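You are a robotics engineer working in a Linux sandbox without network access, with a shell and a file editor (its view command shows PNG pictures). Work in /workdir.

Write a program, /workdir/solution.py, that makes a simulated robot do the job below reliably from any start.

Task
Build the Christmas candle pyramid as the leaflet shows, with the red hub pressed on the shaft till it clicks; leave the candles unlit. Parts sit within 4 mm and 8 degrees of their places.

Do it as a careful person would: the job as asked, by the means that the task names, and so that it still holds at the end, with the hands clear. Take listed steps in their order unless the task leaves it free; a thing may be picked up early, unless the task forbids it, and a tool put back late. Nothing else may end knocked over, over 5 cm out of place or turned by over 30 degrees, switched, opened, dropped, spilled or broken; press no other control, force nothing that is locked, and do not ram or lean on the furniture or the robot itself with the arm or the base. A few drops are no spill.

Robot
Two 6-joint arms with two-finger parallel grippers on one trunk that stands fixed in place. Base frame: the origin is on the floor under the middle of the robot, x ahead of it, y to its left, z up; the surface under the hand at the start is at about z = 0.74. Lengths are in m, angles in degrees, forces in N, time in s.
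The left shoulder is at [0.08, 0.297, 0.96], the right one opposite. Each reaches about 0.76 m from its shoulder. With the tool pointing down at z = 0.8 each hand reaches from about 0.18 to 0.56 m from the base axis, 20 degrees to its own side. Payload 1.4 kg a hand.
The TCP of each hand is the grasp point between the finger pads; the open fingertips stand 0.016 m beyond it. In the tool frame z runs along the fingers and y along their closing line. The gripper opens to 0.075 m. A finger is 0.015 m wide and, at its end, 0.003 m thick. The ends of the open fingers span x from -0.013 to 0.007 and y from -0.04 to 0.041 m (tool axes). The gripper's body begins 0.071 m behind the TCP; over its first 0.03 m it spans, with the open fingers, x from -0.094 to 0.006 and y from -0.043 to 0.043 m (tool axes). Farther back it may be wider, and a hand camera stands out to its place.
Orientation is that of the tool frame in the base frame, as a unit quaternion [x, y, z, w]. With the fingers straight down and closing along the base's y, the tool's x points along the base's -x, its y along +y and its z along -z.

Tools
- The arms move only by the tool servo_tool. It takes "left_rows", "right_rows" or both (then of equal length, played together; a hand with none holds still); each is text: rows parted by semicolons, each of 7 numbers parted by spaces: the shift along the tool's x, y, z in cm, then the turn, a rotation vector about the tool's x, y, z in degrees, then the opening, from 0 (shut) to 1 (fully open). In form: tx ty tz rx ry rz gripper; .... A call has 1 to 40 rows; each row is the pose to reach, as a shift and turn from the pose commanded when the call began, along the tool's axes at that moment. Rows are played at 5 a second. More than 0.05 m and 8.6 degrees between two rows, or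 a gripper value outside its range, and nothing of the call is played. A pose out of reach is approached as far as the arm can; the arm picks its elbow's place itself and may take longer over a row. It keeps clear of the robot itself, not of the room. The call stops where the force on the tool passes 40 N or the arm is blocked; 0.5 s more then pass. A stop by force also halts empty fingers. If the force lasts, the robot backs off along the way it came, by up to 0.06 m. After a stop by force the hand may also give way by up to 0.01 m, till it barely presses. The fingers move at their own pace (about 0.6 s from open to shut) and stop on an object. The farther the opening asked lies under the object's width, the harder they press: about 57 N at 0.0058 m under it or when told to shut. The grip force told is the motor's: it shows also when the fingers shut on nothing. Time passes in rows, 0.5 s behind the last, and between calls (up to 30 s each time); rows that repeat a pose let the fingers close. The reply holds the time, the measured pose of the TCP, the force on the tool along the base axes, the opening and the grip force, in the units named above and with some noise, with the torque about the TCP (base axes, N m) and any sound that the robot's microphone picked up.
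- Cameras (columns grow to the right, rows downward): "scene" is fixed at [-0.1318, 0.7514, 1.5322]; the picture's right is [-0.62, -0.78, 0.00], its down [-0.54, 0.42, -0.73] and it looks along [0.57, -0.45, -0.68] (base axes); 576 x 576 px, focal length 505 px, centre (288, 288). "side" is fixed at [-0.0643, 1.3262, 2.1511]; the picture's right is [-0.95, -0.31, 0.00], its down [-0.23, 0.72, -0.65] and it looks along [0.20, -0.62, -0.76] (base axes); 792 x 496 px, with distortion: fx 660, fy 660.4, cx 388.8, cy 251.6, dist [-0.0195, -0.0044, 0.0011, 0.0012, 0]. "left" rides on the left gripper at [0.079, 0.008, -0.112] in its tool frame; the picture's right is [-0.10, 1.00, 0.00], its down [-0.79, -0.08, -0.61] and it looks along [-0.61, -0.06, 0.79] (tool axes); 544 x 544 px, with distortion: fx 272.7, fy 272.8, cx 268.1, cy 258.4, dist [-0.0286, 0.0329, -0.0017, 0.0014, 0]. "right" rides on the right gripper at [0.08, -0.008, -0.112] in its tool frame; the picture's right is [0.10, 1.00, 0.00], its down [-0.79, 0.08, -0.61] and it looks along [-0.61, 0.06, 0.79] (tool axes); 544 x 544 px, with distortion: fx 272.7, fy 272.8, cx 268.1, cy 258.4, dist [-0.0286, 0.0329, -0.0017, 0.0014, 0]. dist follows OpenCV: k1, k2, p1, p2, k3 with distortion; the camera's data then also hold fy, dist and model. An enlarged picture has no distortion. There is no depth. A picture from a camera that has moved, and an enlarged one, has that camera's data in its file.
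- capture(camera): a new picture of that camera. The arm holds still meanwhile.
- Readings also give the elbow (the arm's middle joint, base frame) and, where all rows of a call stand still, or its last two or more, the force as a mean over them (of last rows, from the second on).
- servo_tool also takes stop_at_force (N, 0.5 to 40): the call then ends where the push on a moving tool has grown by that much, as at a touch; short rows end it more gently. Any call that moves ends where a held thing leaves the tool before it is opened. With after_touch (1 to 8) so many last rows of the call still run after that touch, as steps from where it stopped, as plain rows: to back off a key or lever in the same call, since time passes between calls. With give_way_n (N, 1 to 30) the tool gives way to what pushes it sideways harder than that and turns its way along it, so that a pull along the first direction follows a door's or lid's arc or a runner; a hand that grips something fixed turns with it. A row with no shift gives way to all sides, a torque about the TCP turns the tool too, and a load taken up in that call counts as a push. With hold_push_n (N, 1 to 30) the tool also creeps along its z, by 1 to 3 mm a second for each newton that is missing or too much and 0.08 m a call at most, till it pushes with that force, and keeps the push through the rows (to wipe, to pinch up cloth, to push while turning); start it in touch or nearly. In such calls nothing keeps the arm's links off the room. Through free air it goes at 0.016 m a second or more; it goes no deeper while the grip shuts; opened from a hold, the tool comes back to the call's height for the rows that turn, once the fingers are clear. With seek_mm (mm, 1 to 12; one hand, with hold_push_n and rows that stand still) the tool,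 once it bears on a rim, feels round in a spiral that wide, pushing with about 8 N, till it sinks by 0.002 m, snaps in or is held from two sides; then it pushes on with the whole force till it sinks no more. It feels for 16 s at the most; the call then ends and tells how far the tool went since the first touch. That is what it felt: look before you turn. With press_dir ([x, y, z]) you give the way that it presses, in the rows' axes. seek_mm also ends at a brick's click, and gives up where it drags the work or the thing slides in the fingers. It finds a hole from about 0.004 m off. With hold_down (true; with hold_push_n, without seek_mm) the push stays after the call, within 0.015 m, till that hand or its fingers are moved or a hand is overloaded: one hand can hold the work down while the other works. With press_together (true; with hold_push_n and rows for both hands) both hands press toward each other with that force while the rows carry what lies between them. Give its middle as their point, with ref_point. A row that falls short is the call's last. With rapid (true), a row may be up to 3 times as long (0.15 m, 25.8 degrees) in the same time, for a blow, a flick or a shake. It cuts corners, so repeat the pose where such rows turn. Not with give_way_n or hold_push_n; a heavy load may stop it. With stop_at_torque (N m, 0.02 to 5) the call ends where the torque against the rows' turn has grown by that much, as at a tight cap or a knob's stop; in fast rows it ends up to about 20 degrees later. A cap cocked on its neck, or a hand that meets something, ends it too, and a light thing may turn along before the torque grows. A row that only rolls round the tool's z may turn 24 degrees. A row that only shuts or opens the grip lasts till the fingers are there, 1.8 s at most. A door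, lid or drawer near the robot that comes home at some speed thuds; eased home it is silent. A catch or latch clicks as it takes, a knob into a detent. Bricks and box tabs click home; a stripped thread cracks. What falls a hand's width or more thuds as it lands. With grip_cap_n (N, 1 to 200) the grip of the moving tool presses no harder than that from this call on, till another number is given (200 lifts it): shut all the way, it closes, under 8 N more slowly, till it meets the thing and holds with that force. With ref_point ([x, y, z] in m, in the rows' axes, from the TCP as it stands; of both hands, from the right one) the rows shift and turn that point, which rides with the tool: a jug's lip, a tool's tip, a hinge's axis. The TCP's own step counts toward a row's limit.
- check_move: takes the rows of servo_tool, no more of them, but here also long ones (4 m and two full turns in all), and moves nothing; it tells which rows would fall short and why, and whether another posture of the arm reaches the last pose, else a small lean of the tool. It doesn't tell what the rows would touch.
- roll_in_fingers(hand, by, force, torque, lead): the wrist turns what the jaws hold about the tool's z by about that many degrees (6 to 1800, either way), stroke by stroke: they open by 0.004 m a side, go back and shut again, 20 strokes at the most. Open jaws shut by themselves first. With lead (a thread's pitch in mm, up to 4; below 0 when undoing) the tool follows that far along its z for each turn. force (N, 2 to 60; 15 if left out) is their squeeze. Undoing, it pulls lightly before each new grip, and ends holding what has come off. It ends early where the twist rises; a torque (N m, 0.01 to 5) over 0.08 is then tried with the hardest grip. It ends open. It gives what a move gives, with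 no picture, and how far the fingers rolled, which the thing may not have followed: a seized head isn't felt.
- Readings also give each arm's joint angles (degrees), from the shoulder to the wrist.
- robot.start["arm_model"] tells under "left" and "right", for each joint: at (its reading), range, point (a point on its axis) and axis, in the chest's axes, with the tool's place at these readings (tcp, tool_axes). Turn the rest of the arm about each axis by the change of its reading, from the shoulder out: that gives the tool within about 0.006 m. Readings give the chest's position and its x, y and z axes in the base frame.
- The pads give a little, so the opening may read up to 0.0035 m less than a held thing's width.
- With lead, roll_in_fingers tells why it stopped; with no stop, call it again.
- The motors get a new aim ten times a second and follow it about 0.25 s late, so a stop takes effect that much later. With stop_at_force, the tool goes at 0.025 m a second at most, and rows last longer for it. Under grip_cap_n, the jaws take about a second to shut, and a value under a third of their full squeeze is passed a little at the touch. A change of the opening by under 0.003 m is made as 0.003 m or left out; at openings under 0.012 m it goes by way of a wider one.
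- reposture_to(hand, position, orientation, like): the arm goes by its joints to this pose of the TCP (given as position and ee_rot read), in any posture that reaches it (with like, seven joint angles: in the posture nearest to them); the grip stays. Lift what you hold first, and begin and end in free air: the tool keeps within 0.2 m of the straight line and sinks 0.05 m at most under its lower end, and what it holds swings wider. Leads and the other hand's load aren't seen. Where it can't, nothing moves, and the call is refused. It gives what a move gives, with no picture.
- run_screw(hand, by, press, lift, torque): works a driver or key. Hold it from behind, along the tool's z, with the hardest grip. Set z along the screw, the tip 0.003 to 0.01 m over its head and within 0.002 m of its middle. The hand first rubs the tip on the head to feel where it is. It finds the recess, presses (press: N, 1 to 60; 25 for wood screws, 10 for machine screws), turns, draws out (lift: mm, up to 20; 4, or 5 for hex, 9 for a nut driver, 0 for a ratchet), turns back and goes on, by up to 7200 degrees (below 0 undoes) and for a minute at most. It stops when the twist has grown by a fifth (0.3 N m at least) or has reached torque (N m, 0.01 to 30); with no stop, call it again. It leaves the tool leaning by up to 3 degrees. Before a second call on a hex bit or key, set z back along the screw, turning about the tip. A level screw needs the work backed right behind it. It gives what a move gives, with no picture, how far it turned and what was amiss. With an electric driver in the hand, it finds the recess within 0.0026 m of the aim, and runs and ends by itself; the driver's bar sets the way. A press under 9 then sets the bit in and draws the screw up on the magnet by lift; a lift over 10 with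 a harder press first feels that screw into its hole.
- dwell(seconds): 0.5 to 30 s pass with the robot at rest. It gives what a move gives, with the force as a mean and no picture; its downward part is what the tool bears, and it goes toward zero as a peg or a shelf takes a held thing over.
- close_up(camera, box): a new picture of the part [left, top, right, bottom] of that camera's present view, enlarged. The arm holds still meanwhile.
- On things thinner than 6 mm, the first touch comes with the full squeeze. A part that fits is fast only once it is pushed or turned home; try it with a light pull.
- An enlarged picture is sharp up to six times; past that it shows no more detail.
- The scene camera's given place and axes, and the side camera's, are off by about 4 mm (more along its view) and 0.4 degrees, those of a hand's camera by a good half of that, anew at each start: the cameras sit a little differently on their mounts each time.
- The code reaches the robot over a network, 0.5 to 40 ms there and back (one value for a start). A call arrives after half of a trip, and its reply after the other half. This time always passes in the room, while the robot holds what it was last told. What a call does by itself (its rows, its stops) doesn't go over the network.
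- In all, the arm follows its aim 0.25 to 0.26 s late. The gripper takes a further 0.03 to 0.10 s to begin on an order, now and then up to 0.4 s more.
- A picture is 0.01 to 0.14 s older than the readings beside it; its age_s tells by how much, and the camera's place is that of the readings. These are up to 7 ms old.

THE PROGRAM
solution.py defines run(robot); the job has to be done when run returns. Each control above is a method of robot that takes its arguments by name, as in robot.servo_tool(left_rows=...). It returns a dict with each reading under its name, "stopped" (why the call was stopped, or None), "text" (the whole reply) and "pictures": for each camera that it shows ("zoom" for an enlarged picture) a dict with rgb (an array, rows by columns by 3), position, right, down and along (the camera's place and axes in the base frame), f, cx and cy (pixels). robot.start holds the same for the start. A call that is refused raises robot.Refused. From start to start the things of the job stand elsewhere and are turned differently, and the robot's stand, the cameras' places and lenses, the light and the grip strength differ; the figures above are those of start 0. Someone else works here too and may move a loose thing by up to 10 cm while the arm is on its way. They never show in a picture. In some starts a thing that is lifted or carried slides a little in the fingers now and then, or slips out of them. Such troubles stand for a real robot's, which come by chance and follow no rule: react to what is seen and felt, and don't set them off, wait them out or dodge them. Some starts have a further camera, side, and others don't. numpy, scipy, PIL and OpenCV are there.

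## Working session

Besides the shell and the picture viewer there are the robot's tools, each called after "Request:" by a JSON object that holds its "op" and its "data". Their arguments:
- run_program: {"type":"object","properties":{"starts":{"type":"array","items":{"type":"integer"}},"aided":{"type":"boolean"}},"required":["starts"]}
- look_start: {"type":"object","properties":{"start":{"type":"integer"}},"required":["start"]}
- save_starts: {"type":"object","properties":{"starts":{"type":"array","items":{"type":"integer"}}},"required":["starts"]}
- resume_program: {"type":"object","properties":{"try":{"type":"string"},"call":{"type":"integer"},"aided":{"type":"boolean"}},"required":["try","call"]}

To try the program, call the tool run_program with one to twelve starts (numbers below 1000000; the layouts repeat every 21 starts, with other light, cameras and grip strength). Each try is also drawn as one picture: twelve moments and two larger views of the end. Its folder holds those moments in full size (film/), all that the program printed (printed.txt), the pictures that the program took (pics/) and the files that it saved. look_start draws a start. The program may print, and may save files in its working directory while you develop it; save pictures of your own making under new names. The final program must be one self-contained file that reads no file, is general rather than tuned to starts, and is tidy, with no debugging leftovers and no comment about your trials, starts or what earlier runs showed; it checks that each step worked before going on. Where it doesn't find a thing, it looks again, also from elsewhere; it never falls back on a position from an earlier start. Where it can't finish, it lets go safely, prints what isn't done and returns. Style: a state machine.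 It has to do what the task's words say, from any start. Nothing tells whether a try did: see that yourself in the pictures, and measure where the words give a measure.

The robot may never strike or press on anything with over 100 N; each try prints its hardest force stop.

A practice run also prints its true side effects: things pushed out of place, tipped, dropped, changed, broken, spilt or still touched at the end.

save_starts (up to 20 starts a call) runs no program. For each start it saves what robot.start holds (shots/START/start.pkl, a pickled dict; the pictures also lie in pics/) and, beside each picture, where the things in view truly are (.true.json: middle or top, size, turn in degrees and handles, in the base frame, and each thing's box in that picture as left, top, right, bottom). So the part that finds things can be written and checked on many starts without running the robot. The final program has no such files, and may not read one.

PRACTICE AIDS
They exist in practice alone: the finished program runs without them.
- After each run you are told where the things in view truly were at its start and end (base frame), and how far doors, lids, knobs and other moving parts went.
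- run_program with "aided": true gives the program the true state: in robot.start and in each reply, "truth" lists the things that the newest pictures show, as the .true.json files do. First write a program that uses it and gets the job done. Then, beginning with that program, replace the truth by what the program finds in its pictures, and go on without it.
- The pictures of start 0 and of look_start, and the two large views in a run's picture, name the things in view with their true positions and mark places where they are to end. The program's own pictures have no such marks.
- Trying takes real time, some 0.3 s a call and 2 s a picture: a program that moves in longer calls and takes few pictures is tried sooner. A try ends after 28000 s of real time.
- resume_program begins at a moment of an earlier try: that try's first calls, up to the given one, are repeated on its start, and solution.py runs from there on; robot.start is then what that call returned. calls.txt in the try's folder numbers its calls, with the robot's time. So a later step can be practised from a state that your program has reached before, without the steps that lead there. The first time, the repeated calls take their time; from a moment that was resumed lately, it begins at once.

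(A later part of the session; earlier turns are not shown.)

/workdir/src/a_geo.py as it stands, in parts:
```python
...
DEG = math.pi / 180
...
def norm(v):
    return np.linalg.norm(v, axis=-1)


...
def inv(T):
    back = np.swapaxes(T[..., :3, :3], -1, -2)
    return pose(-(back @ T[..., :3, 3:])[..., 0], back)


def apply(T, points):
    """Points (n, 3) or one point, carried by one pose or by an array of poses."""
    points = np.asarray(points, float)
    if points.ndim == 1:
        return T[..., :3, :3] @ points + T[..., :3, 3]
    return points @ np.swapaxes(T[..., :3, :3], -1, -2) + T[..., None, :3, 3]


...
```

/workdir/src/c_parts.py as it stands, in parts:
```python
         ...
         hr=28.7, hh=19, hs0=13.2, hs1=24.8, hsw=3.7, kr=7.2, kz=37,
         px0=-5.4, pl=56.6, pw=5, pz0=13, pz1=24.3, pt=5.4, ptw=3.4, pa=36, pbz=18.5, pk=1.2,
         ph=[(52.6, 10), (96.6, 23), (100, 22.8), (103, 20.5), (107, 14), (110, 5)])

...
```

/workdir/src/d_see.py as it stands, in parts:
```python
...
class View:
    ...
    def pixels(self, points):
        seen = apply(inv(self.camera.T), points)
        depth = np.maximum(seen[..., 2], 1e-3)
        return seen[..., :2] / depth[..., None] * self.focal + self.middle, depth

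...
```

```bash
cd /workdir; cat src/h_world.py src/i_grips.py
```

```text
# ---------------------------------------------------------------------------------------------
# The parts: how each may be held, and what is known of where it is.
# ---------------------------------------------------------------------------------------------

SPIN = 10 * DEG
SIGHT = ry(-16 * DEG) @ EZ
TILTS = np.concatenate([np.arange(-165, 0, 15), np.arange(0, 60, 6), np.arange(60, 181, 15)]) * DEG


class Kind:
    """peg: how deep it sits in its seat. period: the turn about z that leaves it as good as before.
    A hold is a spot, its width, how far it lies beyond the TCP, a turn of the closing line about x,
    and how much less it is liked than the best. All in millimetres and degrees."""

    def __init__(self, name, shape, peg, period, holds, spins=True):
        self.name, self.shape, self.peg, self.period = name, shape, peg * MM, period * DEG
        self.round = self.period < 1.5 * SPIN
        self.holds, self.spins = holds, pose(rotation=rz(np.arange(36 if spins else 1) * SPIN))
        self.likes = self.spins[::round(self.period / SPIN)]

    def prepare(self, arm):
        """Lists the poses of the hand, in the part's frame, in which only the pads meet the part."""
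        grasps = []
        for (spot, width, depth, roll, cost), tilt in itertools.product(self.holds, TILTS):
            for flip in (0,) if len(self.spins) > 1 else (0, math.pi):
                axes = rx(roll * DEG) @ tool_axes(0, tilt, flip)
                G = pose(vec(*spot) * MM - axes @ vec(-2.5 - 0.2 * (9 - depth), 0, depth) * MM, axes)
                if hand_distance(arm, apply(inv(G), self.shape.skin), (width + 12) * MM).min() > 0.5 * MM:
                    grasps.append((self.spins @ G, np.full(len(self.spins), width * MM), np.full(len(self.spins), cost * MM)))
        self.grasps, self.widths, self.costs = (np.concatenate(column) for column in zip(*grasps))


def make_kinds():
    def along(*holds):
        return [((0, 0, z), width, depth, 0, cost) for z, width, depth, cost in holds]

    return {kind.name: kind for kind in (
        Kind('base', base_shape(), 0, 90, []),
        Kind('turntable', turntable_shape(), 12, 10, along((140, 7.8, 2, 0), (100, 7.8, 2, 0), (65, 7.8, 2, 0))),
        Kind('tree', tree_shape(), 8, 10, along((32, 24, 9, 0), (21, 30, 7, 0), (45, 18, 9, 1))),
        Kind('snowman', snowman_shape(), 8, 10, along((54, 14.6, 10, 0), (20, 28, 7, 2))),
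        Kind('pillar', pillar_shape(), 10, 10, along((117, 16, 3, 0), (68, 15, 3, 0), (16, 16, 3, 1))),
        Kind('cross', cross_shape(), 56, 90, along((18, 27.4, 9, 0))),
        Kind('candle', candle_shape(), 12, 10, along((56, 13.8, 6, 0), (22, 13.8, 6, 0))),
        Kind('hub', hub_shape(), 18, 60, along((28, 14.4, 8, 0), (10, 57.4, 7, 2))),
        Kind('paddle', paddle_shape(), 13, 360, [((24, 0, 18.6), 10, 8, 0, 0)], spins=False))}


class Thing(Frame):
    def __init__(self, kind, local):
        super().__init__(local, None, kind.shape)
        self.kind, self.seat = kind, None

    @property
    def middle(self):
        return apply(self.T, self.shape.centre)

    def doubt(self, shift, turn, spin=None):
        """A covariance in millimetres and degrees, in its own axes; a round thing's spin is left alone."""
        covariance = spread(shift, np.ones(3) * turn * (1, 1, 0) + EZ * (0 if self.kind.round and spin is None else spin or np.max(turn)))
        axes = np.kron(np.eye(2), self.local[:3, :3])
        return axes @ covariance @ axes.T


class Seat:
    """A place of the leaflet, in the frame of the part that carries it."""

    def __init__(self, carrier, local):
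        self.carrier, self.local = carrier, local

    @property
    def T(self):
        return self.carrier.T @ self.local

    def goal(self, thing):
        """The thing's pose in the seat that needs the least turn from its present one."""
        yaw, period = yaw_of(inv(self.T) @ thing.T), thing.kind.period
        return self.T @ pose(rotation=rz(yaw if thing.kind.round else round(yaw / period) * period))

    def miss(self, thing):
        return gap(thing.T, self.goal(thing))


class World:
    def __init__(self, robot):
        self.kinds = make_kinds()
        self.tray = Frame(pose(), None, tray_shape())
        self.arms = [Arm(robot, 'left'), Arm(robot, 'right')]
        self.things = []
        for kind in self.kinds.values():
            if kind.holds:
                kind.prepare(self.arms[0])

    def named(self, name):
        return [thing for thing in self.things if thing.kind.name == name]

    def other(self, arm):
        return self.arms[arm is self.arms[0]]

    def holder(self, thing):
        return next((arm for arm in self.arms if arm.held is thing), None)

    def riders(self, carrier):
        return [thing for thing in self.things if carrier in thing.chain()]

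    def solids(self):
        return [self.tray] + self.things + [solid for arm in self.arms for solid in arm.solids()]

    def space(self, arm, skip=(), alone=False):
        skip = list(skip) + self.riders(arm.hand) + (self.riders(self.other(arm).hand) if alone else [])
        return Space(arm, [self.tray] + [thing for thing in self.things if thing not in skip],
                     None if alone else self.other(arm))

    # ----- looking

    def fit(self, arm, views, loose, reaches):
        """Corrects the hand's pose by the tray, and the loose things (each with its covariance) with it."""
        fit = Fit(views, [self.tray] + list(loose), self.solids(), {arm.hand: arm.doubt(), **loose}, reaches)
        arm.learn(fit.spread(arm.hand))
        return fit

    def look(self, arm, loose, spots=(), reaches=(5, 2.5, 1.2)):
        views = [arm.snap()] + [arm.snap(*spot) for spot in spots]
        return self.fit(arm, views, loose, reaches)

    def locate(self, arm):
        """Finds the tray in one picture without a close guess. Returns whether it did."""
        view, best = arm.snap(), (0.62, None)
        Fit([view], arm.fingers, arm.solids(), {arm.camera: spread(2.5, 0.2)}, (6, 3, 1.5))
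        arm.stalk.local = pose(arm.camera.local[:3, 3])
        for camera in camera_guesses(view, [self.tray]):
            arm.hand.local = camera @ inv(arm.camera.local)
            share, count = Fit([view], [self.tray], self.solids(), {arm.hand: spread(15, 2)}, (12, 8, 5, 2.5)).support()
            if count > 150 and share > best[0]:
                best = share, arm.hand.local
        found = best[1]
        if found is not None:
            arm.anchor = shifted(arm.anchor, (found - arm.true_pose(arm.state))[:3, 3] * (1, 1, 0))
            arm.doubt()
            arm.hand.local = found
            arm.learn(spread(3, 0.5))
            arm.gain = view.balance(self.tray)
            self.fit(arm, [view], {}, (5, 2.5, 1.5))
        arm.moved_to(arm.reading)
        return found is not None

    # ----- going places

    def travel(self, arm, q, opening=None):
        """Takes the arm, with what it holds, to a posture by a free way."""
        way = self.space(arm).way(arm.q, q, max(arm.width, opening or 0), arm.load())
        if way is None:
            raise Blocked('no free way')
        if opening is not None:
            arm.grip = opening / FULL_OPENING
        arm.follow([q for q in way for _ in range(2)][:-1], 30 * MM)

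    def first_free(self, arm, q, margin):
        space = self.space(arm)
        for some in np.array_split(q, 1 + len(q) // 12):
            free = some[space.clearance(some, arm.width, arm.load()) > margin]
            if len(free):
                return free[0]
        raise Blocked('no free place for the hand')

    def park(self, arm):
        """Takes the arm out of the other's way."""
        side = np.sign(arm.root[1])
        q, room = arm.angles(arm.stand @ pose([(0.24, side * y, z) for z in (1.02, 1.06) for y in (0.38, 0.33, 0.28, 0.24, 0.2)],
                                              tool_axes(0, 8 * DEG)))
        q = self.first_free(arm, q[room > 0], 15 * MM)
        if np.abs(q - arm.q).max() > 10 * DEG:
            self.travel(arm, q)

    def vantage(self, arm, spot, distance, toward=-EZ, spin=0.0):
        """A free posture from which the hand's camera sees a spot above the fingers, looking about that way."""
        bearing = math.atan2(*(spot - arm.footing()[:3, 3])[1::-1])
        headings, leans, spins, stretch = (grid.ravel() for grid in np.meshgrid(
            bearing + np.arange(-60, 61, 20) * DEG, np.arange(-20, 61, 10) * DEG, np.arange(-90, 91, 30) * DEG, (1, 1.25, 1.6)))
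        axes = tool_axes(headings, leans, spins)
        sight = axes @ SIGHT
        q, room = arm.angles(pose(spot - sight * distance * stretch[:, None] - axes @ arm.camera.local[:3, 3], axes))
        cost = norm(sight - unit(toward)) + stretch + 0.2 * np.abs(spins - spin) + 0.1 * np.abs(q[:, 4]) + 0.02 / np.maximum(room, 1e-3)
        order = np.argsort(cost)
        return self.first_free(arm, q[order[room[order] > 0.05][:240]], 15 * MM)


# ---------------------------------------------------------------------------------------------
# Choosing grips: which hand takes a part how, and whether it has to be handed over on the way.
# Scores are lengths, about the room that a grip leaves; 0 or less means that it won't do.
# ---------------------------------------------------------------------------------------------

BACK_OFF = 35 * MM
TAKE_GAP, LEAVE_GAP = 16 * MM, 9 * MM

Grip = collections.namedtuple('Grip', 'arm G width score')


def rate(space, T, openings, lift, watch=None):
    """Scores hand poses by reach and clearance, there, backed off and lifted. The camera should see watch."""
    arm = space.arm
    q, room = arm.angles(np.array([T, T @ pose((0, 0, -BACK_OFF)), shifted(T, EZ * lift)]))
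    room, lean = room.min(0), np.arccos(np.clip(-T[:, 2, 2], -1, 1))
    fine = room > 0.04
    if watch is not None:
        seen = apply(inv(T @ arm.camera.local), watch)
        fine &= (np.abs(seen[:, :2]) < 0.8 * seen[:, 2:]).all(1)
    clear = np.where(fine, 9 * MM, 0)
    for opening, stage in itertools.product(np.unique(openings[fine]), q):
        i = np.flatnonzero((openings == opening) & (clear > 1.5 * MM))
        clear[i] = np.minimum(clear[i], space.clearance(stage[i], opening))
    comfort = 4 * np.minimum(room / 0.25, 1) - 5 * np.maximum(lean - 45 * DEG, 0) - 2 * np.abs(q[0, :, 4]) ** 2
    return np.where(clear > 1.5 * MM, np.maximum(clear + comfort * MM, 0.1 * MM), 0)


def taking(world, arm, thing):
    """A score for each of the kind's grasps, to pick the thing up."""
    kind = thing.kind
    return rate(world.space(arm, [thing], alone=True), thing.T @ kind.grasps, kind.widths + TAKE_GAP, 25 * MM)


def leaving(world, arm, thing, seats):
    """A score for each of the kind's grasps, to put the thing into the best of the seats."""
    kind, space = thing.kind, world.space(arm, [thing], alone=True)
    scores = np.max([rate(space, seat.T @ kind.grasps, kind.widths + LEAVE_GAP, kind.peg + 15 * MM, seat.T[:3, 3])
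                     for seat in seats], 0)
    alike = scores.reshape(-1, len(kind.likes), len(kind.spins) // len(kind.likes))
    return np.broadcast_to(alike.max(1, keepdims=True), alike.shape).ravel()


def best_seat(world, arm, seats):
    """For the thing in the hand: the best score, its seat and the thing's pose in it."""
    thing, space, found = arm.held, world.space(arm, alone=True), []
    for seat in seats:
        X = seat.T @ thing.kind.likes
        scores = rate(space, X @ inv(thing.local), np.full(len(X), arm.width + LEAVE_GAP), thing.kind.peg + 15 * MM, seat.T[:3, 3])
        found.append((scores.max(), seat, X[scores.argmax()]))
    return max(found, key=lambda item: item[0])


def both(a, b):
    return np.where(np.minimum(a, b) > 0, np.minimum(a, b) * 0.8 + (a + b) * 0.1, 0)


def sample_grips(arm, kind, scores, count, rng):
    """Some varied grips, the better ones the likelier."""
    scores = np.where(scores > 0, np.maximum(scores - kind.costs, 0.1 * MM), 0)
    order = np.argsort(-(scores / (1.5 * MM) + rng.gumbel(size=len(scores))))
    return [Grip(arm, kind.grasps[i], kind.widths[i], scores[i]) for i in order[scores[order] > 0][:count]]


class Meetings:
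    """Finds postures in which one hand can take a thing from the other."""

    def __init__(self, world, thing):
        self.world, self.thing = world, thing
        self.spaces = {arm: world.space(arm, [thing], alone=True) for arm in world.arms}
        self.offers = {}
        for arm in world.arms:
            side = np.sign(arm.root[1])
            axes = tool_axes(*(grid.ravel() * DEG for grid in np.meshgrid(
                -side * np.arange(-30, 121, 30), np.arange(0, 101, 20), np.arange(-120, 121, 30))))
            spots = vec(*[(x, y, z) for x in (0.34, 0.42) for y in (-0.06, 0.06) for z in (0.89, 0.99)])
            T = (arm.stand @ pose(spots[:, None], axes)).reshape(-1, 4, 4)
            q, room = arm.angles(T)
            self.offers[arm] = T[room > 0.15], q[room > 0.15], room[room > 0.15]

    def apart(self, a, b):
        """The gap between the hands, the second on its way in."""
        points = hand_points(a.arm, a.width + LEAVE_GAP, 'skin')
        ways = [inv(b.G @ pose((0, 0, -b_back))) @ a.G @ pose((0, 0, -a_back))
                for a_back, b_back in ((0, 0), (0.015, 0), (0, 0.015), (BACK_OFF, 0), (0, BACK_OFF))]
        return hand_distance(b.arm, apply(np.float32(ways), np.float32(points)), b.width + TAKE_GAP).min()

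    def find(self, a, b):
        """The score and the posture of the giver, for the giver's grip a and the taker's b."""
        apart = self.apart(a, b)
        if apart < 5 * MM:
            return 0, None
        T, q, room = self.offers[a.arm]
        taker = T @ inv(a.G) @ b.G
        r, other_room = b.arm.angles(np.array([taker, taker @ pose((0, 0, -BACK_OFF))]))
        room = np.minimum(room, other_room.min(0))
        merit = np.minimum(room, 0.3) - 0.1 * (q[:, 4] ** 2 + r[0, :, 4] ** 2) - 0.5 * T[:, 2, 3] - 0.05 * (T[:, 2, 2] + taker[:, 2, 2])
        order = np.argsort(-merit)
        order = order[room[order] > 0.1][:36]
        for i in np.array_split(order, 3) if len(order) else ():
            mine, theirs = a.arm.balls_at(q[i]), b.arm.balls_at(r[0, i])
            clear = np.min([
                self.spaces[a.arm].clearance(q[i], a.width + LEAVE_GAP, (self.thing.shape, inv(a.G))),
                self.spaces[b.arm].clearance(r[0, i], b.width + TAKE_GAP),
                self.spaces[b.arm].clearance(r[1, i], b.width + TAKE_GAP),
                (norm(mine[:, :, None] - theirs[:, None]) - LINK_RADII[:, None] - LINK_RADII).min((1, 2), initial=1) - 25 * MM], 0)
            if (clear > 13 * MM).any():
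                best = i[np.argmax(clear > 13 * MM)]
                return min(apart - 2 * MM, 9 * MM) + 4 * MM * min(room[best] / 0.25, 1), q[best]
        return 0, None


def route(world, thing, seats, passes, rng):
    """The best chain of grips that brings a thing into one of the seats with so many passes from hand to hand:
    its score, the grips and the giver's posture for the first pass."""
    kind, holder, best = thing.kind, world.holder(thing), (0, None, None)
    meetings = Meetings(world, thing) if passes else None
    for first in [holder] if holder else world.arms:
        last = world.other(first) if passes % 2 else first
        start = None if holder else taking(world, first, thing)
        if not holder and not start.any():
            continue
        end = leaving(world, last, thing, seats)
        if not passes:
            scores = both(start, end)
            scores = np.where(scores > 0, np.maximum(scores - kind.costs, 0.1 * MM), 0) * rng.uniform(0.97, 1, len(scores))
            i = scores.argmax()
            if scores[i] > best[0]:
                best = scores[i], [Grip(first, kind.grasps[i], kind.widths[i], scores[i])], None
            continue
        givers = [Grip(first, inv(thing.local), first.width, 13 * MM)] if holder else sample_grips(first, kind, start, 12, rng)
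        takers = sample_grips(last, kind, end, 150 if holder and passes == 1 else 16, rng)
        middles = sample_grips(world.other(first), kind, np.full(len(end), 13 * MM), 150, rng)
        chains = itertools.product(givers, middles, takers) if passes == 2 else itertools.product(givers, takers)
        known = {}
        for chain in sorted(chains, key=lambda chain: -min(grip.score for grip in chain)):
            score = min(grip.score for grip in chain)
            if score <= best[0] + 0.7 * MM and best[0]:
                break
            for a, b in zip(chain, chain[1:]):
                if score > best[0]:
                    if (id(a), id(b)) not in known:
                        known[id(a), id(b)] = meetings.find(a, b)
                    score = min(score, known[id(a), id(b)][0])
            if score > best[0]:
                best = score, list(chain), known[id(chain[0]), id(chain[1])][1]
    return best
```

```bash
cd /workdir; cat src/j_hands.py; for f in mk.sh rec.py hook.py survey.py tw.py expD.py dry.py sv.py c5.py c6.py c7.py dims.py; do echo "#### $f"; cat dev/$f; done
```

```text
# ---------------------------------------------------------------------------------------------
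# Handling: each step is aimed and checked through the hand's camera.
# ---------------------------------------------------------------------------------------------

class Lost(Exception):
    """A thing is not where it was believed to be."""


class Hands:
    def __init__(self, world):
        self.world = world

    def in_hand(self, thing, scale=1.0):
        """How a thing may shift and swing between the pads, in the tool's axes."""
        lever = np.eye(6)
        lever[:3, 3:] = np.cross(thing.local[:3, 3], np.eye(3))
        return lever @ spread(vec(2, 0.6, 2) * scale, vec(2, 4, 2) * scale) @ lever.T

    def carriers(self, seat, scale=1.0):
        """The parts under a seat, each with its doubt."""
        return {part: part.doubt(vec(1, 1, 0.3) * scale, 0.2 * scale, 0.7 * scale) if part.parent is None else
                part.doubt(0.4 * scale, 1.0 * scale, 3 * scale) for part in seat.carrier.chain()}

    def sight(self, arm, thing, loose, spot=None, reaches=(5, 2.5, 1.2)):
        """Looks at a thing; raises Lost if it isn't there."""
        spot = spot or (thing.middle, thing.shape.radius * 1.15)
        fit = self.world.look(arm, loose, [spot], reaches)
        share, count = fit.support(thing)
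        if share < 0.45 or count < 20:
            raise Lost(thing)
        return fit

    def close_on(self, thing, grip, doubt):
        """From just behind the grip's pose: aims, goes in and shuts the fingers."""
        arm = grip.arm
        self.sight(arm, thing, {thing: doubt}, reaches=(9, 5, 2.5, 1.2))
        arm.glide(thing.T @ grip.G @ pose((0, 0, -12 * MM)), 10 * MM)
        bias = np.zeros(3)
        for _ in range(3):
            T = shifted(thing.T @ grip.G, bias)
            arm.settle(T, T[:3, 2] * 10 * MM)
            self.sight(arm, thing, {thing: doubt / 4}, reaches=(3, 1.5))
            miss = gap(arm.hand.T, thing.T @ grip.G)[:3]
            log('   grasp miss', miss @ T[:3, :3] * 1000)
            if (np.abs(miss @ T[:3, :3]) < vec(2, 1.3, 2) * MM).all():
                break
            bias += 0.7 * (arm.shortfall() - bias)
        arm.set_grip(0)
        log('   width', arm.width * 1000, grip.width * 1000)
        if not -6 * MM < arm.width - grip.width < 4 * MM:
            arm.set_grip(grip.width + TAKE_GAP)
            raise Lost(thing)

    def let_go(self, arm):
        arm.set_grip(arm.width + LEAVE_GAP + 1 * MM)
        arm.held = None
        arm.glide(arm.hand.T @ pose((0, 0, -BACK_OFF)), 8 * MM)

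    def take(self, thing, grip):
        world, arm = self.world, grip.arm
        world.park(world.other(arm))
        world.travel(arm, arm.angles(thing.T @ grip.G @ pose((0, 0, -BACK_OFF)))[0], grip.width + TAKE_GAP)
        self.close_on(thing, grip, thing.doubt(2.5, 1.5, None if thing.kind.name != 'turntable' else 3))
        thing.attach(arm.hand)
        arm.held, thing.seat = thing, None
        arm.glide(shifted(arm.hand.T, EZ * 25 * MM), 6 * MM)
        self.sight(arm, thing, {thing: self.in_hand(thing)})

    def hand_over(self, thing, grip, posture):
        world, taker = self.world, grip.arm
        giver = world.other(taker)
        world.park(taker)
        world.travel(giver, posture)
        self.sight(giver, thing, {thing: self.in_hand(thing)})
        world.travel(taker, taker.angles(thing.T @ grip.G @ pose((0, 0, -BACK_OFF)))[0], grip.width + TAKE_GAP)
        self.close_on(thing, grip, thing.doubt(3, 1.5))
        thing.attach(taker.hand)
        taker.held = thing
        self.let_go(giver)
        self.sight(taker, thing, {thing: self.in_hand(thing)})
        world.park(giver)

    def put(self, arm, seat, X):
        """Brings the held thing over its seat, where its pose will be X, and into it."""
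        world, thing = self.world, arm.held
        peg = thing.kind.peg

        def over(height, bias=0.0):
            return shifted(seat.goal(thing), EZ * height + bias) @ inv(thing.local)

        def miss(scale, reaches):
            spot = (seat.T[:3, 3] + thing.T[:3, 3]) / 2, max(45 * MM, 0.6 * thing.shape.radius)
            self.sight(arm, thing, {thing: self.in_hand(thing, scale), **self.carriers(seat, scale)}, spot, reaches)
            return seat.miss(thing)

        world.park(world.other(arm))
        world.travel(arm, arm.angles(shifted(X, EZ * (peg + 15 * MM)) @ inv(thing.local))[0])
        miss(1, (8, 4, 2, 1.2))
        bias = np.zeros(3)
        for attempt in range(8):
            arm.settle(over(peg + 2.5 * MM, bias), -EZ * 10 * MM)
            off = miss(0.4, (2.5, 1.2))
            log('   hover', off[:3] * 1000 + EZ * peg * 1000, off[3:] / DEG, 'short', arm.shortfall() * 1000)
            if norm(off[:2]) < 0.8 * MM and off[2] < -peg:
                break
            bias += 0.7 * (arm.shortfall() - bias)
        arm.glide(over(peg - 5 * MM, bias), 3 * MM)
        off = miss(0.4, (2.5, 1.2))
        log('   entered', off[:3] * 1000 + EZ * peg * 1000, off[3:] / DEG, arm.force)
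        arm.glide(over(0, bias), 4 * MM, force=-EZ * 3)
        off = miss(0.5, (3, 1.2))
        log('   down', off[:3] * 1000, off[3:] / DEG, arm.force)
        if norm(off[:3]) > 4 * MM:
            raise Blocked('not seated')
        arm.glide(over(0.5 * MM, bias), 4 * MM)
        thing.attach(seat.carrier)
        thing.seat = seat
        self.let_go(arm)
        self.sight(arm, thing, {thing: thing.doubt(1.2, 2.5), **self.carriers(seat, 0.7)})
        off = seat.miss(thing)
        log('   final', off[:3] * 1000, off[3:] / DEG, 'at', thing.local[:3, 3] * 1000)
#### mk.sh
#!/bin/bash
# dev build: sources, hooks and an experiment
cd /workdir; cat src/*.py dev/rec.py dev/hook.py "$@" > solution.py; python3 -m py_compile solution.py
#### rec.py
import pickle as _pk
class Rec:
    """dev: wraps the robot, logs every call"""
    def __init__(s,robot):
        s._r=robot; s.start=robot.start; s.Refused=robot.Refused; s.n=0; s.k=0
        s._f=open('log.pkl','wb'); s._put('start',{},robot.start,0)
    def _put(s,name,kw,r,dt):
        o={k:v for k,v in r.items() if k!='pictures'}
        o['pictures']={c:{k:v for k,v in p.items() if k!='rgb'} for c,p in r['pictures'].items()}
        if r['pictures'] and name!='start': s.k+=1
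        _pk.dump(dict(name=name,kw=kw,r=o,pic=s.k,n=s.n,dt=dt),s._f); s._f.flush()
    def note(s,tag,**kw):
        _pk.dump(dict(name='note',tag=tag,kw=kw,n=s.n,pic=s.k),s._f); s._f.flush()
    def __getattr__(s,name):
        def f(**kw):
            t=time.time(); r=getattr(s._r,name)(**kw); s.n+=1
            s._put(name,kw,r,time.time()-t); return r
        return f
#### hook.py
# ---- dev hooks
import pickle as _pk
_n=[0]
def _state(w):
    return dict(things=[(t.kind.name,t.T,w.things.index(t.parent) if t.parent in w.things else ([a.hand for a in w.arms].index(t.parent)-2 if t.parent else None)) for t in w.things],
                arms=[dict(T=a.hand.T,cam=a.camera.local,width=a.width,stand=a.stand,state=a.state,cov=a.covariance,cmd=a.aim(),read=a.reading,force=a.force) for a in w.arms])
def overlay(view,frames,solids=None,scale=1,fit=None,size=None):
    if size: scale=size/view.rgb.shape[1]
    im=cv2.resize(view.rgb,None,fx=scale,fy=scale,interpolation=cv2.INTER_CUBIC if scale>=1 else cv2.INTER_AREA)
    for o,sup in zip(fit.outlines,np.split(getattr(fit,'marks',np.zeros(0)),np.cumsum([len(o) for o in fit.outlines])[:-1])):
        if o.view is view:
            px=view.distorted(view.pixels(o.points())[0])*scale
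            for p,s in zip(px,sup): cv2.circle(im,tuple(np.int32((p-.5)*16)),10,(0,255,0) if s>.25 else (255,0,255),-1,cv2.LINE_AA,4)
    return im
_fit=World.fit
def _fit2(self,arm,views,loose,reaches):
    before=_state(self); dbt=arm.doubt(); h0=arm.hand.T; l0={t:t.local for t in loose}
    f=_fit(self,arm,views,loose,reaches); _n[0]+=1
    u=np.r_[[MM]*3,[DEG]*3]; fm=lambda g:' '.join('%5.1f'%v for v in g/u)
    log('look %d %s tray %.2f/%d hand %s'%(_n[0],arm.side[0],*f.support(self.tray),fm(gap(h0,arm.hand.T))))
    for t in loose: log('     %-9s %.2f/%-3d %s | sd %s'%(t.kind.name,*f.support(t),fm(gap(l0[t],t.local)),fm(np.sqrt(np.diag(f.spread(t))))))
    arm.robot.note('fit',id=_n[0],side=arm.side,pics=[v.pic for v in views],before=before,after=_state(self),loose={self.things.index(t):c for t,c in loose.items()},reaches=reaches,doubt=dbt)
    cv2.imwrite('look%03d.jpg'%_n[0],np.hstack([overlay(v,None,fit=f) for v in views])[:,:,::-1],[1,88])
    return f
World.fit=_fit2
_snap=Arm.snap
def _snap2(self,*a):
    v=_snap(self,*a); v.pic=self.robot.k; return v
Arm.snap=_snap2
_logf=open('dev.txt','w')
def log(*a):
    print(*a,file=_logf); _logf.flush()
np.set_printoptions(precision=2,suppress=True,linewidth=190)
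#### survey.py
SURVEY=dict(left=[((-.05,.03,0),(0,0,-1),0),((-.19,.12,0),(0,.2,-1),-.6),((-.18,.32,0),(0,-.1,-1),.6),((.02,.28,0),(.2,0,-1),0),((-.08,.2,0),(.5,0,-1),0),((-.2,.25,0),(0,.5,-1),-1.2),((-.19,-.05,0),(0,-.2,-1),0)],
            right=[((-.19,-.3,0),(0,0,-1),0),((-.17,-.1,0),(0,0,-1),.6),((0,-.12,0),(.3,0,-1),0),((0,-.3,0),(.2,0,-1),-.6)])
def survey(w,robot,each=None):
    L,R=w.arms
    lid=Thing(Kind('lid',Shape(grain=12).box(-120,130,-390,0,180,185).done(),0,360,[]),pose()); lid.shape.hides=lambda e,p,m:np.zeros(len(p),bool); w.things.append(lid)
    R.glide(R.stand@pose((.27,-.22,1.02),tool_axes(0,0)),30*MM)
    for a,y in ((L,.08),(R,-.15)):
        if a is R:
            w.park(L); R.anchor=L.stand@pose(R.root); R.moved_to(R.reading)
        for dy in (0,-.07,.07):
            w.travel(a,w.vantage(a,vec(-.13,y+dy,0),.42,vec(.3,0,-1)))
            if w.locate(a): break
            log('not located')
        else: raise Blocked('no tray')
        for spot,toward,spin in SURVEY[a.side]:
            w.travel(a,w.vantage(a,vec(*spot),.35,vec(*toward),spin))
            f=w.look(a,{},[(vec(*spot),.17)],(14,7,3.5,1.5))
    w.things.remove(lid)
#### tw.py
def truth_world(robot):
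    w=World(robot); survey(w,robot); T=robot.start['truth']; K=w.kinds
    cr=[t for t in T if 'cross' in t['name']][0]
    Kp=pose(rotation=rz((cr['yaw']+90)*DEG)); Kp[:3,3]=vec(*cr['centre'][:2],.749)-apply(Kp,(.045,-.192,0))
    add=lambda k,P:w.things.append(Thing(K[k],P))
    add('base',pose()); add('cross',pose((.045,-.192,0))); add('turntable',pose((.045,-.319,.001))); add('hub',pose((-.075,-.343,0),rz(30*DEG)))
    for i in range(4): add('pillar',pose((-.088,-.138-.046*i,.002)))
    for i in range(4): add('candle',pose((-.162,-.055-.048*i,0)))
    for t in T:
        c=apply(inv(Kp),t['centre'])
        if 'paddle' in t['name'] and t['tilt']==0 and abs(t['yaw']-cr['yaw'])<2: add('paddle',pose((c[0]-.0526,c[1],.007)))
        if 'tree' in t['name'] and t['tilt']==0: add('tree',pose(c-(0,0,.0335)))
        if 'snow' in t['name'] and t['tilt']==0: add('snowman',pose(c-(0,0,.0295)))
    return w
#### expD.py
def scene_zoom(w,spot,r):
    a=w.arms[0]; a.robot.note('scene',state=_state(w)); zoom(a.robot,'scene',a.robot.start['pictures']['scene'],apply(inv(a.stand),spot),r)
RNG=np.random.default_rng(0)
def show(w,arm):
    "the other hand looks at the held thing from the side"
    o=w.other(arm); t=arm.held; side=np.sign(o.root[1]); 
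    w.travel(arm,w.first_free(arm,arm.angles(np.array([pose(apply(arm.stand,(.4,-side*.04,z)),rz(h)@t.T[:3,:3])@inv(t.local) for z in(.98,1.0,.96) for h in np.arange(-180,180,20)*DEG]))[0][np.argsort(-arm.angles(np.array([pose(apply(arm.stand,(.4,-side*.04,z)),rz(h)@t.T[:3,:3])@inv(t.local) for z in(.98,1.0,.96) for h in np.arange(-180,180,20)*DEG]))[1])][:20],10*MM))
    w.look(arm,{t:Hands(w).in_hand(t)})
    for toward in (vec(.5,-side,-.05),):
        w.travel(o,w.vantage(o,t.middle,.22,toward))
        w.look(o,{t:t.doubt(3,1)},[(t.middle,t.shape.radius*1.1),(t.T[:3,3],.025)],(8,4,2))
    w.park(o)
def transfer(w,thing,seats,view=False):
    H=Hands(w); log('=====',thing.kind.name,'call',w.arms[0].robot.n)
    while not thing.seat:
        t0=time.time(); seats=[s for s in seats if not any(t.seat is s for t in w.things)]; arm=w.holder(thing)
        if arm:
            score,seat,X=best_seat(w,arm,seats)
            if score>0:
                log('put',arm.side,'%.1f'%(score*1000),'lean %.0f'%(math.acos(-(X@inv(thing.local))[2,2])/DEG),'call',arm.robot.n); H.put(arm,seat,X); continue
        for passes in (1,2) if arm else (0,1,2):
            score,grips,posture=route(w,thing,seats,passes,RNG)
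            if score>2*MM: break
        else: raise Blocked('no route')
        log('route',[(g.arm.side,round(math.acos(-g.G[2,2])/DEG),round(apply(g.G,(-.003,0,.006))[2]*1000)) for g in grips],'%.1f'%(score*1000),'%.1fs'%(time.time()-t0))
        if arm: H.hand_over(thing,grips[1],posture)
        else:
            H.take(thing,grips[0])
            if view:
                try: show(w,grips[0].arm)
                except Blocked as e: log('no show',e)
def run(robot):
    robot=Rec(robot); w=truth_world(robot)
    base,tt=w.named('base')[0],w.named('turntable')[0]
    try:
        transfer(w,tt,[Seat(base,pose((0,0,.006)))],True)
        S=[Seat(tt,pose(polar(.035,(k*2-1)*math.pi/3,.0137))) for k in range(3)]
        for k,t in enumerate(w.named('snowman')+w.named('tree')): transfer(w,t,S,k<2)
        S=[Seat(base,pose(polar(.0735,k*math.pi/4,.008))) for k in (1,-1,3,-3)]
        for k,t in enumerate(w.named('pillar')): transfer(w,t,S[:2] if k<2 else S,k==0)
        transfer(w,w.named('cross')[0],[Seat(base,pose((0,0,.132)))],True)
    except (Blocked,Lost) as e: print('blocked',repr(e)); log('blocked',repr(e))
#### dry.py
import sys,os,time,runpy; sys.path.insert(0,'/workdir/dev')
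import numpy as np
from fake import Fake
from truths import things
os.makedirs('/workdir/tmp/dry',exist_ok=True); os.chdir('/workdir/tmp/dry')
for s in map(int,sys.argv[1:]):
    r=Fake(s); t=time.time(); g={}; exec(compile(open('/workdir/solution.py').read(),'solution.py','exec'),g)
    cr=[t for t in things(s) if 'cross' in t['name']][0]; pose=g['pose']
    K=pose(rotation=g['rz'](np.radians(cr['yaw']+90))); K[:3,3]=np.array([*cr['centre'][:2],.749])-g['apply'](K,(.045,-.192,0))
    def locate(w,arm):
        arm.anchor=g['inv'](K)@pose(arm.root); arm.moved_to(arm.reading); return True
    g['World'].locate=locate
    class NoFit:
        def support(s,*a): return 1,100
    def look(w,arm,*a,**k): return NoFit()
    g['World'].look=look
    old=g['Arm'].set_grip
    def close_on(h,thing,grip,doubt):
        grip.arm.glide(thing.T@grip.G); r.held[grip.arm.side]=grip.width; grip.arm.set_grip(0)
    g['Hands'].close_on=close_on
    g['FRICTION_LAG']=np.zeros(6); g['STIFFNESS']=1e9
    g['run'](r); print(s,'time %.1f'%(time.time()-t),'calls',r.calls,'rows',r.rows,'pics',r.pics)
#### sv.py
# dev: views of a run's fits, with their fitted cameras
exec(open('/workdir/dev/base.py').read()); exec(open('/workdir/dev/world.py').read())
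def rundir(r): return r if '/' in r else glob.glob(f'/workdir/runs/{r}')[0]
class Look: pass
_H=dict(palm=palm_shape(),stalk=camera_shape(),f=[finger_shape(1),finger_shape(-1)])
def hand_frames(a):
    hand=Frame(a['T'],None,_H['palm']); cam=Frame(a['cam'],hand)
    S=[hand,Frame(pose(a['cam'][:3,3]),hand,_H['stalk'])]+[Frame(pose((0,s*a['width']/2,0)),hand,f) for s,f in zip((1,-1),_H['f'])]
    for s in S: s.blur=1.5*MM
    return hand,cam,S
def looks(run):
    run=rundir(run); L=load(run); pics={e['pic']:e for e in L if e['name'] in('capture','close_up')}; out=[]
    for e in L:
        if e['name']=='note' and e['tag']=='fit':
            k=e['kw']; l=Look(); l.k=k; l.id=k['id']; l.side=k['side']; a=k['after']['arms'][k['side']=='right']
            l.hand,l.cam,l.solids=hand_frames(a); l.views=[View(pic(run,pics[p]),l.cam) for p in k['pics']]; out.append(l)
    gain={}
    for l in out:
        if l.side not in gain: gain[l.side]=l.views[0].balance(Frame(pose(),None,SH['tray']))
        for v in l.views: v.gain=gain[l.side]
    return out
def shapes(): return {k:globals()[k+'_shape']() for k in 'tray base cross turntable hub pillar candle tree snowman paddle'.split()}
def nominal(s,SH):
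    "things whose poses the truth gives simply"
    T=_things(s%21); K=kit(T); cr=[t for t in T if 'cross' in t['name']][0]; out=[]
    def add(k,P): f=Frame(P,None,SH[k]); f.name=k; out.append(f)
    b=[t for t in T if 'base' in t['name']][0]
    add('base',pose(apply(inv(K),b['centre'])*(1,1,0),rz((b['yaw']-cr['yaw'])*DEG))); add('cross',pose((.045,-.192,0))); add('turntable',pose((.045,-.319,.001))); add('hub',pose((-.075,-.343,0),rz(30*DEG)))
    for i in range(4): add('pillar',pose((-.088,-.138-.046*i,.002)))
    for i in range(4): add('candle',pose((-.162,-.055-.048*i,.002)))
    for t in T:
        c=apply(inv(K),t['centre'])
        if 'paddle' in t['name'] and t['tilt']==0 and abs(t['yaw']-cr['yaw'])<2: add('paddle',pose((c[0]-.0526,c[1],.007)))
        if 'tree' in t['name'] and t['tilt']==0: add('tree',pose(c-(0,0,.0335)))
        if 'snow' in t['name'] and t['tilt']==0: add('snowman',pose(c-(0,0,.0295)))
    return out

def refit(l,SH,show=None,scale=1,reaches=None):
    "repeats a logged fit with the present code"
    k=l.k; st=k['before']; A=[hand_frames(a) for a in st['arms']]; hand,cam,_=A[l.side=='right']; F=[]
    for n,T,p in st['things']: f=Frame(T,None,SH.get(n)); f.name=n; F.append(f)
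    for f,(n,T,p) in zip(F,st['things']):
        if p is not None: f.attach(F[p] if p>=0 else A[p+2][0])
    tray=Frame(pose(),None,SH['tray']); loose={F[i]:c for i,c in k['loose'].items()}
    for v in l.views: v.camera=cam
    l0={f:f.local for f in [hand]+list(loose)}; t=time.time()
    fit=Fit(l.views,[tray]+list(loose),[tray]+[f for f in F if f.shape]+A[0][2]+A[1][2],{hand:k.get('doubt',spread(2*scale,.3*scale)),**loose},reaches or k['reaches'])
    u=np.r_[[MM]*3,[DEG]*3]; fm=lambda g:' '.join('%5.1f'%v for v in g/u)
    print('look %d tray %.2f/%d hand %s  %.2fs'%(l.id,*fit.support(tray),fm(gap(l0[hand],hand.T)),time.time()-t))
    for f in loose: print('     %-9s %.2f/%-3d %s | sd %s'%(f.name,*fit.support(f),fm(gap(l0[f],f.local)),fm(np.sqrt(np.diag(fit.spread(f))))))
    if show is not None: show+=[overlay(v,None,fit=fit,size=500) for v in l.views]
    l.F=F; l.hand=hand; l.fit=fit; return fit
#### c5.py
exec(open('/workdir/dev/sv.py').read())
def kept(run):
    return [v.keep(l.solids) for l in looks(run) for v in l.views]
ROLLS=dict(base=[0],cross=[0],turntable=[0],hub=[0],pillar=[0,0,math.pi/2],candle=[0,0,math.pi/2],tree=[0,1.8],snowman=[0,1.6],paddle=np.arange(.1,6.3,.3))
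COUNT=dict(base=1,cross=1,turntable=1,hub=1,pillar=4,candle=4,tree=2,snowman=1,paddle=6)
if __name__=='__main__':
    s=int(sys.argv[1]); V=kept(f'017_start{s}'); t=time.time(); E=Evidence([v for v in V if v.dist is not None],vec(-.33,-.41,-.016),vec(.14,.48,.13)); print(time.time()-t)
    rng=np.random.default_rng(0)
    for k in COUNT:
        t=time.time(); G=E.guesses(SH[k],ROLLS[k],rng); out=[]
        for sc,T in G:
            c=apply(T,SH[k].centre)
            if all(norm(c-o[1])>.025 for o in out): out.append((sc,c))
        print(k,'%.1fs'%(time.time()-t),' '.join('%.2f(%d,%d,%d)'%(sc,*c*1000) for sc,c in out[:COUNT[k]+3]))
    S=E.shares.reshape(6,*E.size)
    save('tmp/a.png',grid([cv2.resize(np.uint8(np.repeat(S[k,:,:,z,None],3,2)*255)[::-1,::-1],None,fx=2,fy=2) for k,z in((0,8),(1,5),(1,9),(2,10),(3,10),(4,9),(5,15),(1,20))],3))
#### c6.py
exec(open('/workdir/dev/c5.py').read().split("if __name__")[0])
class K: pass
def find_all(run,V):
    E=Evidence([v for v in V if v.dist is not None],vec(-.33,-.41,-.016),vec(.14,.48,.13)); rng=np.random.default_rng(0); S=[Frame(pose(),None,SH['tray'])]
    for k in 'base candle pillar tree hub cross turntable snowman paddle'.split():
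        kd=K(); kd.shape=SH[k]; kd.rolls=ROLLS[k]; kd.tries=8 if k=='paddle' else 3
        for f in detect(kd,COUNT[k],V,E,S,rng): f.name=k; S.append(f)
    return S[1:]
if __name__=='__main__':
  for s in map(int,sys.argv[1:]):
    run=f'017_start{s}'; V=kept(run); t=time.time(); F=find_all(run,V); T=_things(s); Kp=kit(T); line=[]
    for k in COUNT:
        fs=[f for f in F if f.name==k]; tr=[t for t in T if k[:4] in t['name']]; o=[]
        for f in fs:
            c=apply(f.T,f.shape.centre); tilt=math.acos(np.clip(f.T[2,2],-1,1))/DEG
            if tr:
                t_=min(tr,key=lambda t:norm(apply(inv(Kp),t['centre'])-c)); e=norm(apply(inv(Kp),t_['centre'])-c)*1000
                dy=wrap(yaw_of(Kp@f.T)-(t_['yaw']+90)*DEG)/DEG
                o.append('%.2f'%f.share+('' if e<2.5 and abs(tilt-t_['tilt'])<3 else '[!%.0fmm t%d/%d]'%(e,tilt,t_['tilt']))+('y%d'%dy if k in('snowman','base','cross','turntable') else ''))
            else: o.append('%.2f'%f.share+('(%d,%d,%d y%d)'%(*f.T[:3,3]*1000,yaw_of(f.T)/DEG) if k=='hub' else ''))
        line.append(k[:4]+' '+' '.join(o)+(' MISSING' if len(fs)<COUNT[k] else ''))
    print(s,'%.0fs'%(time.time()-t),' | '.join(line)); pickle.dump([(f.name,f.T) for f in F],open(f'tmp/found{s}.pkl','wb'))
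#### c7.py
exec(open('/workdir/dev/sv.py').read()); exec(open('/workdir/dev/dims.py').read())
A={l.id:l for l in looks('019_start10')}; B={l.id:l for l in looks('019_start20')}
sets=[]; P=SH['paddle']
ledge=Frame(pose(),None,Shape().box(128,300,-450,450,55,105).done())
for s,Ls,n in((10,[A[i] for i in(26,27,28)],0),(10,[A[i] for i in(29,30,31)],1),(20,[B[i] for i in(25,26,27)],0)):
    T=_things(s); K=kit(T); t=[t for t in T if 'padd' in t['name'] and t['tilt']][n]; c=apply(inv(K),t['centre']); V=[l.views[1] for l in Ls]
    tray=Frame(pose(),None,SH['tray']); ex=[tray,ledge]+[x for l in Ls for x in l.solids[2:]][:0]; res=[]
    for flip in(0,math.pi):
      for roll in np.arange(0,360,30)*DEG:
        Rm=rz((t['yaw']+90)*DEG+flip)@rx(roll); ce=Frame(pose(c,Rm)); f=Frame(pose(-P.centre),ce,P)
        res.append((Fit(V,[f],ex+[f],{ce:spread(4,10)},(9,6,4,3)).support()[0],f))
    sh,f=max(res,key=lambda r:r[0]); f.attach(None); print(t['tilt'],t['yaw'],sh,sorted(round(r[0],2) for r in res)[-5:],math.acos(f.T[2,2])/DEG)
    free={f:spread(3,3)}; free.update({l.hand:spread(.7,.15) for l in Ls}); sets.append((V,{'paddle':f},free,ex))
sd=refine(sets,'px0 pl pw pz0 pz1 pt ptw pa pbz pk ph'.split(),dict(paddle=paddle_shape),reach=2.5,iters=3,sd=1.5)
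sd=refine(sets,'px0 pl pw pz0 pz1 pt ptw pa pbz pk ph'.split(),dict(paddle=paddle_shape),reach=1.2,iters=3,sd=1.5)
print({k:np.round(D[k],2).tolist() for k in 'px0 pl pw pz0 pz1 pt ptw pa pbz pk ph'.split()})
ims=[]
for V,F,free,ex in sets:
    fr=list(F.values()); fit=Fit(V,fr,fr+ex,free,(1.5,),400); ims+=[overlay(v,None,fit=fit,size=500) for v in V]
save('tmp/a.png',grid(ims,3)); print(np.ptp(paddle_shape().skin,axis=0)*1000)
#### dims.py
from scipy.spatial import cKDTree
def refine(sets,names,builders,reach=1.5,iters=3,sd=1.0,verbose=True):
    """sets: list of (views, frames dict, free dict, solids extra). names: keys of D (scalars or arrays). builders: kind->fn"""
    keys=[]
    for n in names:
        if isinstance(n,tuple): keys.append(n)
        elif np.ndim(D[n]): D[n]=np.array(D[n],float); keys+=[(n,i) for i in np.ndindex(D[n].shape)]
        else: keys.append((n,None))
    def get(k): return D[k[0]] if k[1] is None else D[k[0]][k[1]]
    def put(k,v):
        if k[1] is None: D[k[0]]=v
        else: D[k[0]][k[1]]=v
    p0=np.array([get(k) for k in keys],float)
    kind=lambda n:n.rstrip('0123456789')
    pri={id(f):f.local.copy() for S in sets for f in S[2]}
    for it in range(iters):
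        sh={k:b() for k,b in builders.items()}
        pert=[]
        for k in keys:
            v=get(k); put(k,v+0.01); d={}
            for kk,b in builders.items():
                s=b()
                if s.edges.shape!=sh[kk].edges.shape or s.limbs.shape!=sh[kk].limbs.shape or np.abs(s.edges-sh[kk].edges).max(initial=0)>1e-9 or np.abs(s.limbs-sh[kk].limbs).max(initial=0)>1e-9: d[kk]=s
            put(k,v); pert.append(d)
        H=np.eye(len(keys))/sd**2; g=(p0-np.array([get(k) for k in keys]))/sd**2; tot=[];back=[]
        for V,F,free,extra in sets:
            for n,f in F.items():
                if kind(n) in sh: f.shape=sh[kind(n)]
            fr=list(F.values()); nm=list(F)
            for f in free:
                pass
            fit=Fit(V,fr,fr+extra,free,(reach,),most=400); fl=list(free); m=6*len(fl)
            A=np.zeros((m+len(keys),)*2); b=np.zeros(m+len(keys))
            for k,f in enumerate(fl):
                I=np.linalg.inv(free[f]); A[6*k:6*k+6,6*k:6*k+6]=I; b[6*k:6*k+6]=I@gap(f.local,pri[id(f)])
            for o in fit.outlines:
                moved,J=o.linearise(fl); Jd=np.zeros((len(o),len(keys)))
                for j,f in enumerate(fr):
                    i=np.flatnonzero(o.owner==j)
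                    if not len(i): continue
                    eye=apply(inv(f.T),o.view.camera.T[:3,3]); 
                    if kind(nm[j]) not in sh: continue
                    X0=f.shape.outline(eye)[0]; loc=X0[cKDTree(X0).query(o.local[i])[1]]
                    u0=o.view.pixels(apply(f.T,loc))[0]
                    for c,d in enumerate(pert):
                        if kind(nm[j]) in d:
                            X=d[kind(nm[j])].outline(eye)[0]; dd,ii=cKDTree(X,balanced_tree=False).query(loc)
                            Jd[i,c]=np.where(dd<5e-5,((o.view.pixels(apply(f.T,X[ii]))[0]-u0)*o.normal[i]).sum(1)/0.01,0)
                w=max(1.0,o.reach*0.3); miss=o.offset-moved[:,None]
                be=o.score*np.exp(-.5*(miss/w)**2); be/=be.sum(1,keepdims=True)+.08
                JJ=np.hstack([J,Jd]); A+=(JJ.T*be.sum(1))@JJ/(2*w)**2; b+=JJ.T@(be*miss).sum(1)/(2*w)**2
            S=np.linalg.solve(A[:m,:m],np.column_stack([A[:m,m:],b[:m]]))
            H+=A[m:,m:]-A[m:,:m]@S[:,:-1]; g+=b[m:]-A[m:,:m]@S[:,-1]; back.append((fl,S)); tot.append(fit.support()[0])
        st=np.linalg.solve(H,g)
        for k,s in zip(keys,st): put(k,get(k)+s)
        for fl,S in back:
            for f,s in zip(fl,(S[:,-1]-S[:,:-1]@st).reshape(-1,6)): f.local=nudged(f.local,s)
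        if verbose: print('support',np.round(tot,3),'step',np.abs(st).max().round(2))
    sh={k:b() for k,b in builders.items()}
    for V,F,free,extra in sets:
        for n,f in F.items():
            if kind(n) in sh: f.shape=sh[kind(n)]
    return dict(zip(keys,np.sqrt(np.diag(np.linalg.inv(H)))))
```

```bash
cd /workdir; export OMP_NUM_THREADS=1 OPENBLAS_NUM_THREADS=1; cat dev/base.py dev/world.py dev/logs.py; python3 - <<'E'
import re
s=open('src/c_parts.py').read()
s=s.replace("px0=-5.4, pl=56.6, pw=5, pz0=13, pz1=24.3, pt=5.4, ptw=3.4, pa=36, pbz=18.5, pk=1.2,","px0=-5.2, pl=56.7, pw=4.8, pz0=13.2, pz1=24.1, pt=5.5, ptw=3.0, pa=36, pbz=18.1, pk=1.3,")
s=s.replace("ph=[(52.6, 10), (96.6, 23), (100, 22.8), (103, 20.5), (107, 14), (110, 5)])","ph=[(52.7, 9.1), (96.4, 21.9), (99.8, 21.9), (102.9, 19.6), (106.7, 13.9), (111, 5.3)])")
open('src/c_parts.py','w').write(s)
s=open('dev/c7.py').read()
s=s.replace("t=[t for t in T if 'padd' in t['name'] and t['tilt']][n]; c=","t=min([t for t in T if 'padd' in t['name'] and t['tilt']],key=lambda t:sum(norm(l.views[1].pixels(apply(inv(K),t['centre']))[0]-l.views[1].size/2) for l in Ls)); c=")
s=s.replace("for flip in(0,math.pi):","for flip in (np.arange(0,360,20)*DEG if t['tilt']>70 else (0,math.pi)):")
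open('dev/c7.py','w').write(s)
E
rm -f tmp/a.png; time python3 dev/c7.py
```

```text
import sys,os; sys.path.insert(0,'/workdir/dev')
for _f in sorted(os.listdir('/workdir/src')):
    if _f.endswith('.py'): exec(compile(open('/workdir/src/'+_f).read(),_f,'exec'))
from logs import *
np.set_printoptions(precision=2,suppress=True,linewidth=190)
def save(f,im): cv2.imwrite(f,np.ascontiguousarray(im[:,:,::-1]))
def read_pose(r,h): return pose(r[h+'_position'],Rotation.from_quat(r[h+'_ee_rot']).as_matrix())
def overlay(view,frames,solids=None,scale=1,fit=None,size=None):
    if size: scale=size/view.rgb.shape[1]
    im=cv2.resize(view.rgb,None,fx=scale,fy=scale,interpolation=cv2.INTER_CUBIC if scale>=1 else cv2.INTER_AREA)
    if fit:
        for o,sup in zip(fit.outlines,np.split(getattr(fit,'marks',np.zeros(0)),np.cumsum([len(o) for o in fit.outlines])[:-1])):
            if o.view is view:
                px=view.distorted(view.pixels(o.points())[0])*scale
                for p,s in zip(px,sup): cv2.circle(im,tuple(np.int32((p-.5)*16)),10,(0,255,0) if s>.25 else (255,0,255),-1,cv2.LINE_AA,4)
    elif frames:
        o=Outline(view,frames,solids or frames,spacing=4/scale,most=2000)
        for p in view.distorted(o.pixel)*scale: cv2.circle(im,tuple(np.int32((p-.5)*16)),8,(0,255,255),-1,cv2.LINE_AA,4)
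    return im
def grid(ims,cols):
    h=max(i.shape[0] for i in ims); w=max(i.shape[1] for i in ims)
    out=np.zeros((h*((len(ims)+cols-1)//cols),w*cols,3),np.uint8)
    for k,i in enumerate(ims): out[h*(k//cols):h*(k//cols)+i.shape[0],w*(k%cols):w*(k%cols)+i.shape[1]]=i
    return out
# dev: a world from the truth
from truths import things as _things
SH={k:globals()[k+'_shape']() for k in 'tray base cross turntable hub pillar candle tree snowman paddle'.split()}
class FakeRobot:
    def __init__(s,n):
        import pickle
        s.start=pickle.load(open(f'/workdir/shots/{n}/start.pkl','rb'))
def kit(T):
    cr=[t for t in T if 'cross' in t['name']][0]
    K=pose(rotation=rz((cr['yaw']+90)*DEG)); K[:3,3]=vec(*cr['centre'][:2],.749)-apply(K,(.045,-.192,0)); return K
import pickle, glob, os, functools, numpy as np, cv2
def load(run):
    out=[]
    with open(f'{run}/log.pkl','rb') as f:
        while True:
            try: out.append(pickle.load(f))
            except (EOFError,pickle.UnpicklingError): break
    return out
@functools.lru_cache(None)
def numbers(run):
    return sorted({int(os.path.basename(f).split('_')[0]) for f in glob.glob(f'{run}/pics/*.png')})
def picfile(run,e,cam=None):
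    cam=cam or list(e['r']['pictures'])[0]
    return f"{run}/pics/{numbers(run)[e['pic']]:03d}_{cam}.png"
def pic(run,e,cam=None):
    cam=cam or list(e['r']['pictures'])[0]
    p=dict(e['r']['pictures'][cam])
    p['rgb']=cv2.imread(picfile(run,e,cam))[:,:,::-1].copy()
    return p
82 -58.0 0.868421052631579 [np.float64(0.85), np.float64(0.86), np.float64(0.86), np.float64(0.87), np.float64(0.87)] 90.6086948014461
36 47.0 0.8480300187617261 [np.float64(0.69), np.float64(0.77), np.float64(0.82), np.float64(0.84), np.float64(0.85)] 37.55742853986593
20 151.0 0.8949152542372881 [np.float64(0.78), np.float64(0.79), np.float64(0.86), np.float64(0.89), np.float64(0.89)] 25.27779404454367
support [0.81 0.83 0.9 ] step 1.42
support [0.89 0.89 0.93] step 1.05
support [0.9  0.92 0.94] step 0.17
support [0.85 0.88 0.89] step 1.52
support [0.88 0.89 0.91] step 0.65
support [0.88 0.9  0.92] step 0.28
{'px0': -5.1, 'pl': 56.73, 'pw': 5.0, 'pz0': 12.96, 'pz1': 23.7, 'pt': 5.33, 'ptw': 3.22, 'pa': 30.89, 'pbz': 18.29, 'pk': 0.91, 'ph': [[52.32, 8.95], [96.08, 21.72], [99.47, 21.09], [102.35, 19.44], [106.77, 12.61], [110.67, 4.71]]}
[116.    37.4   30.22]
real	0m14.447s
user	0m14.023s
sys	0m0.247s
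```

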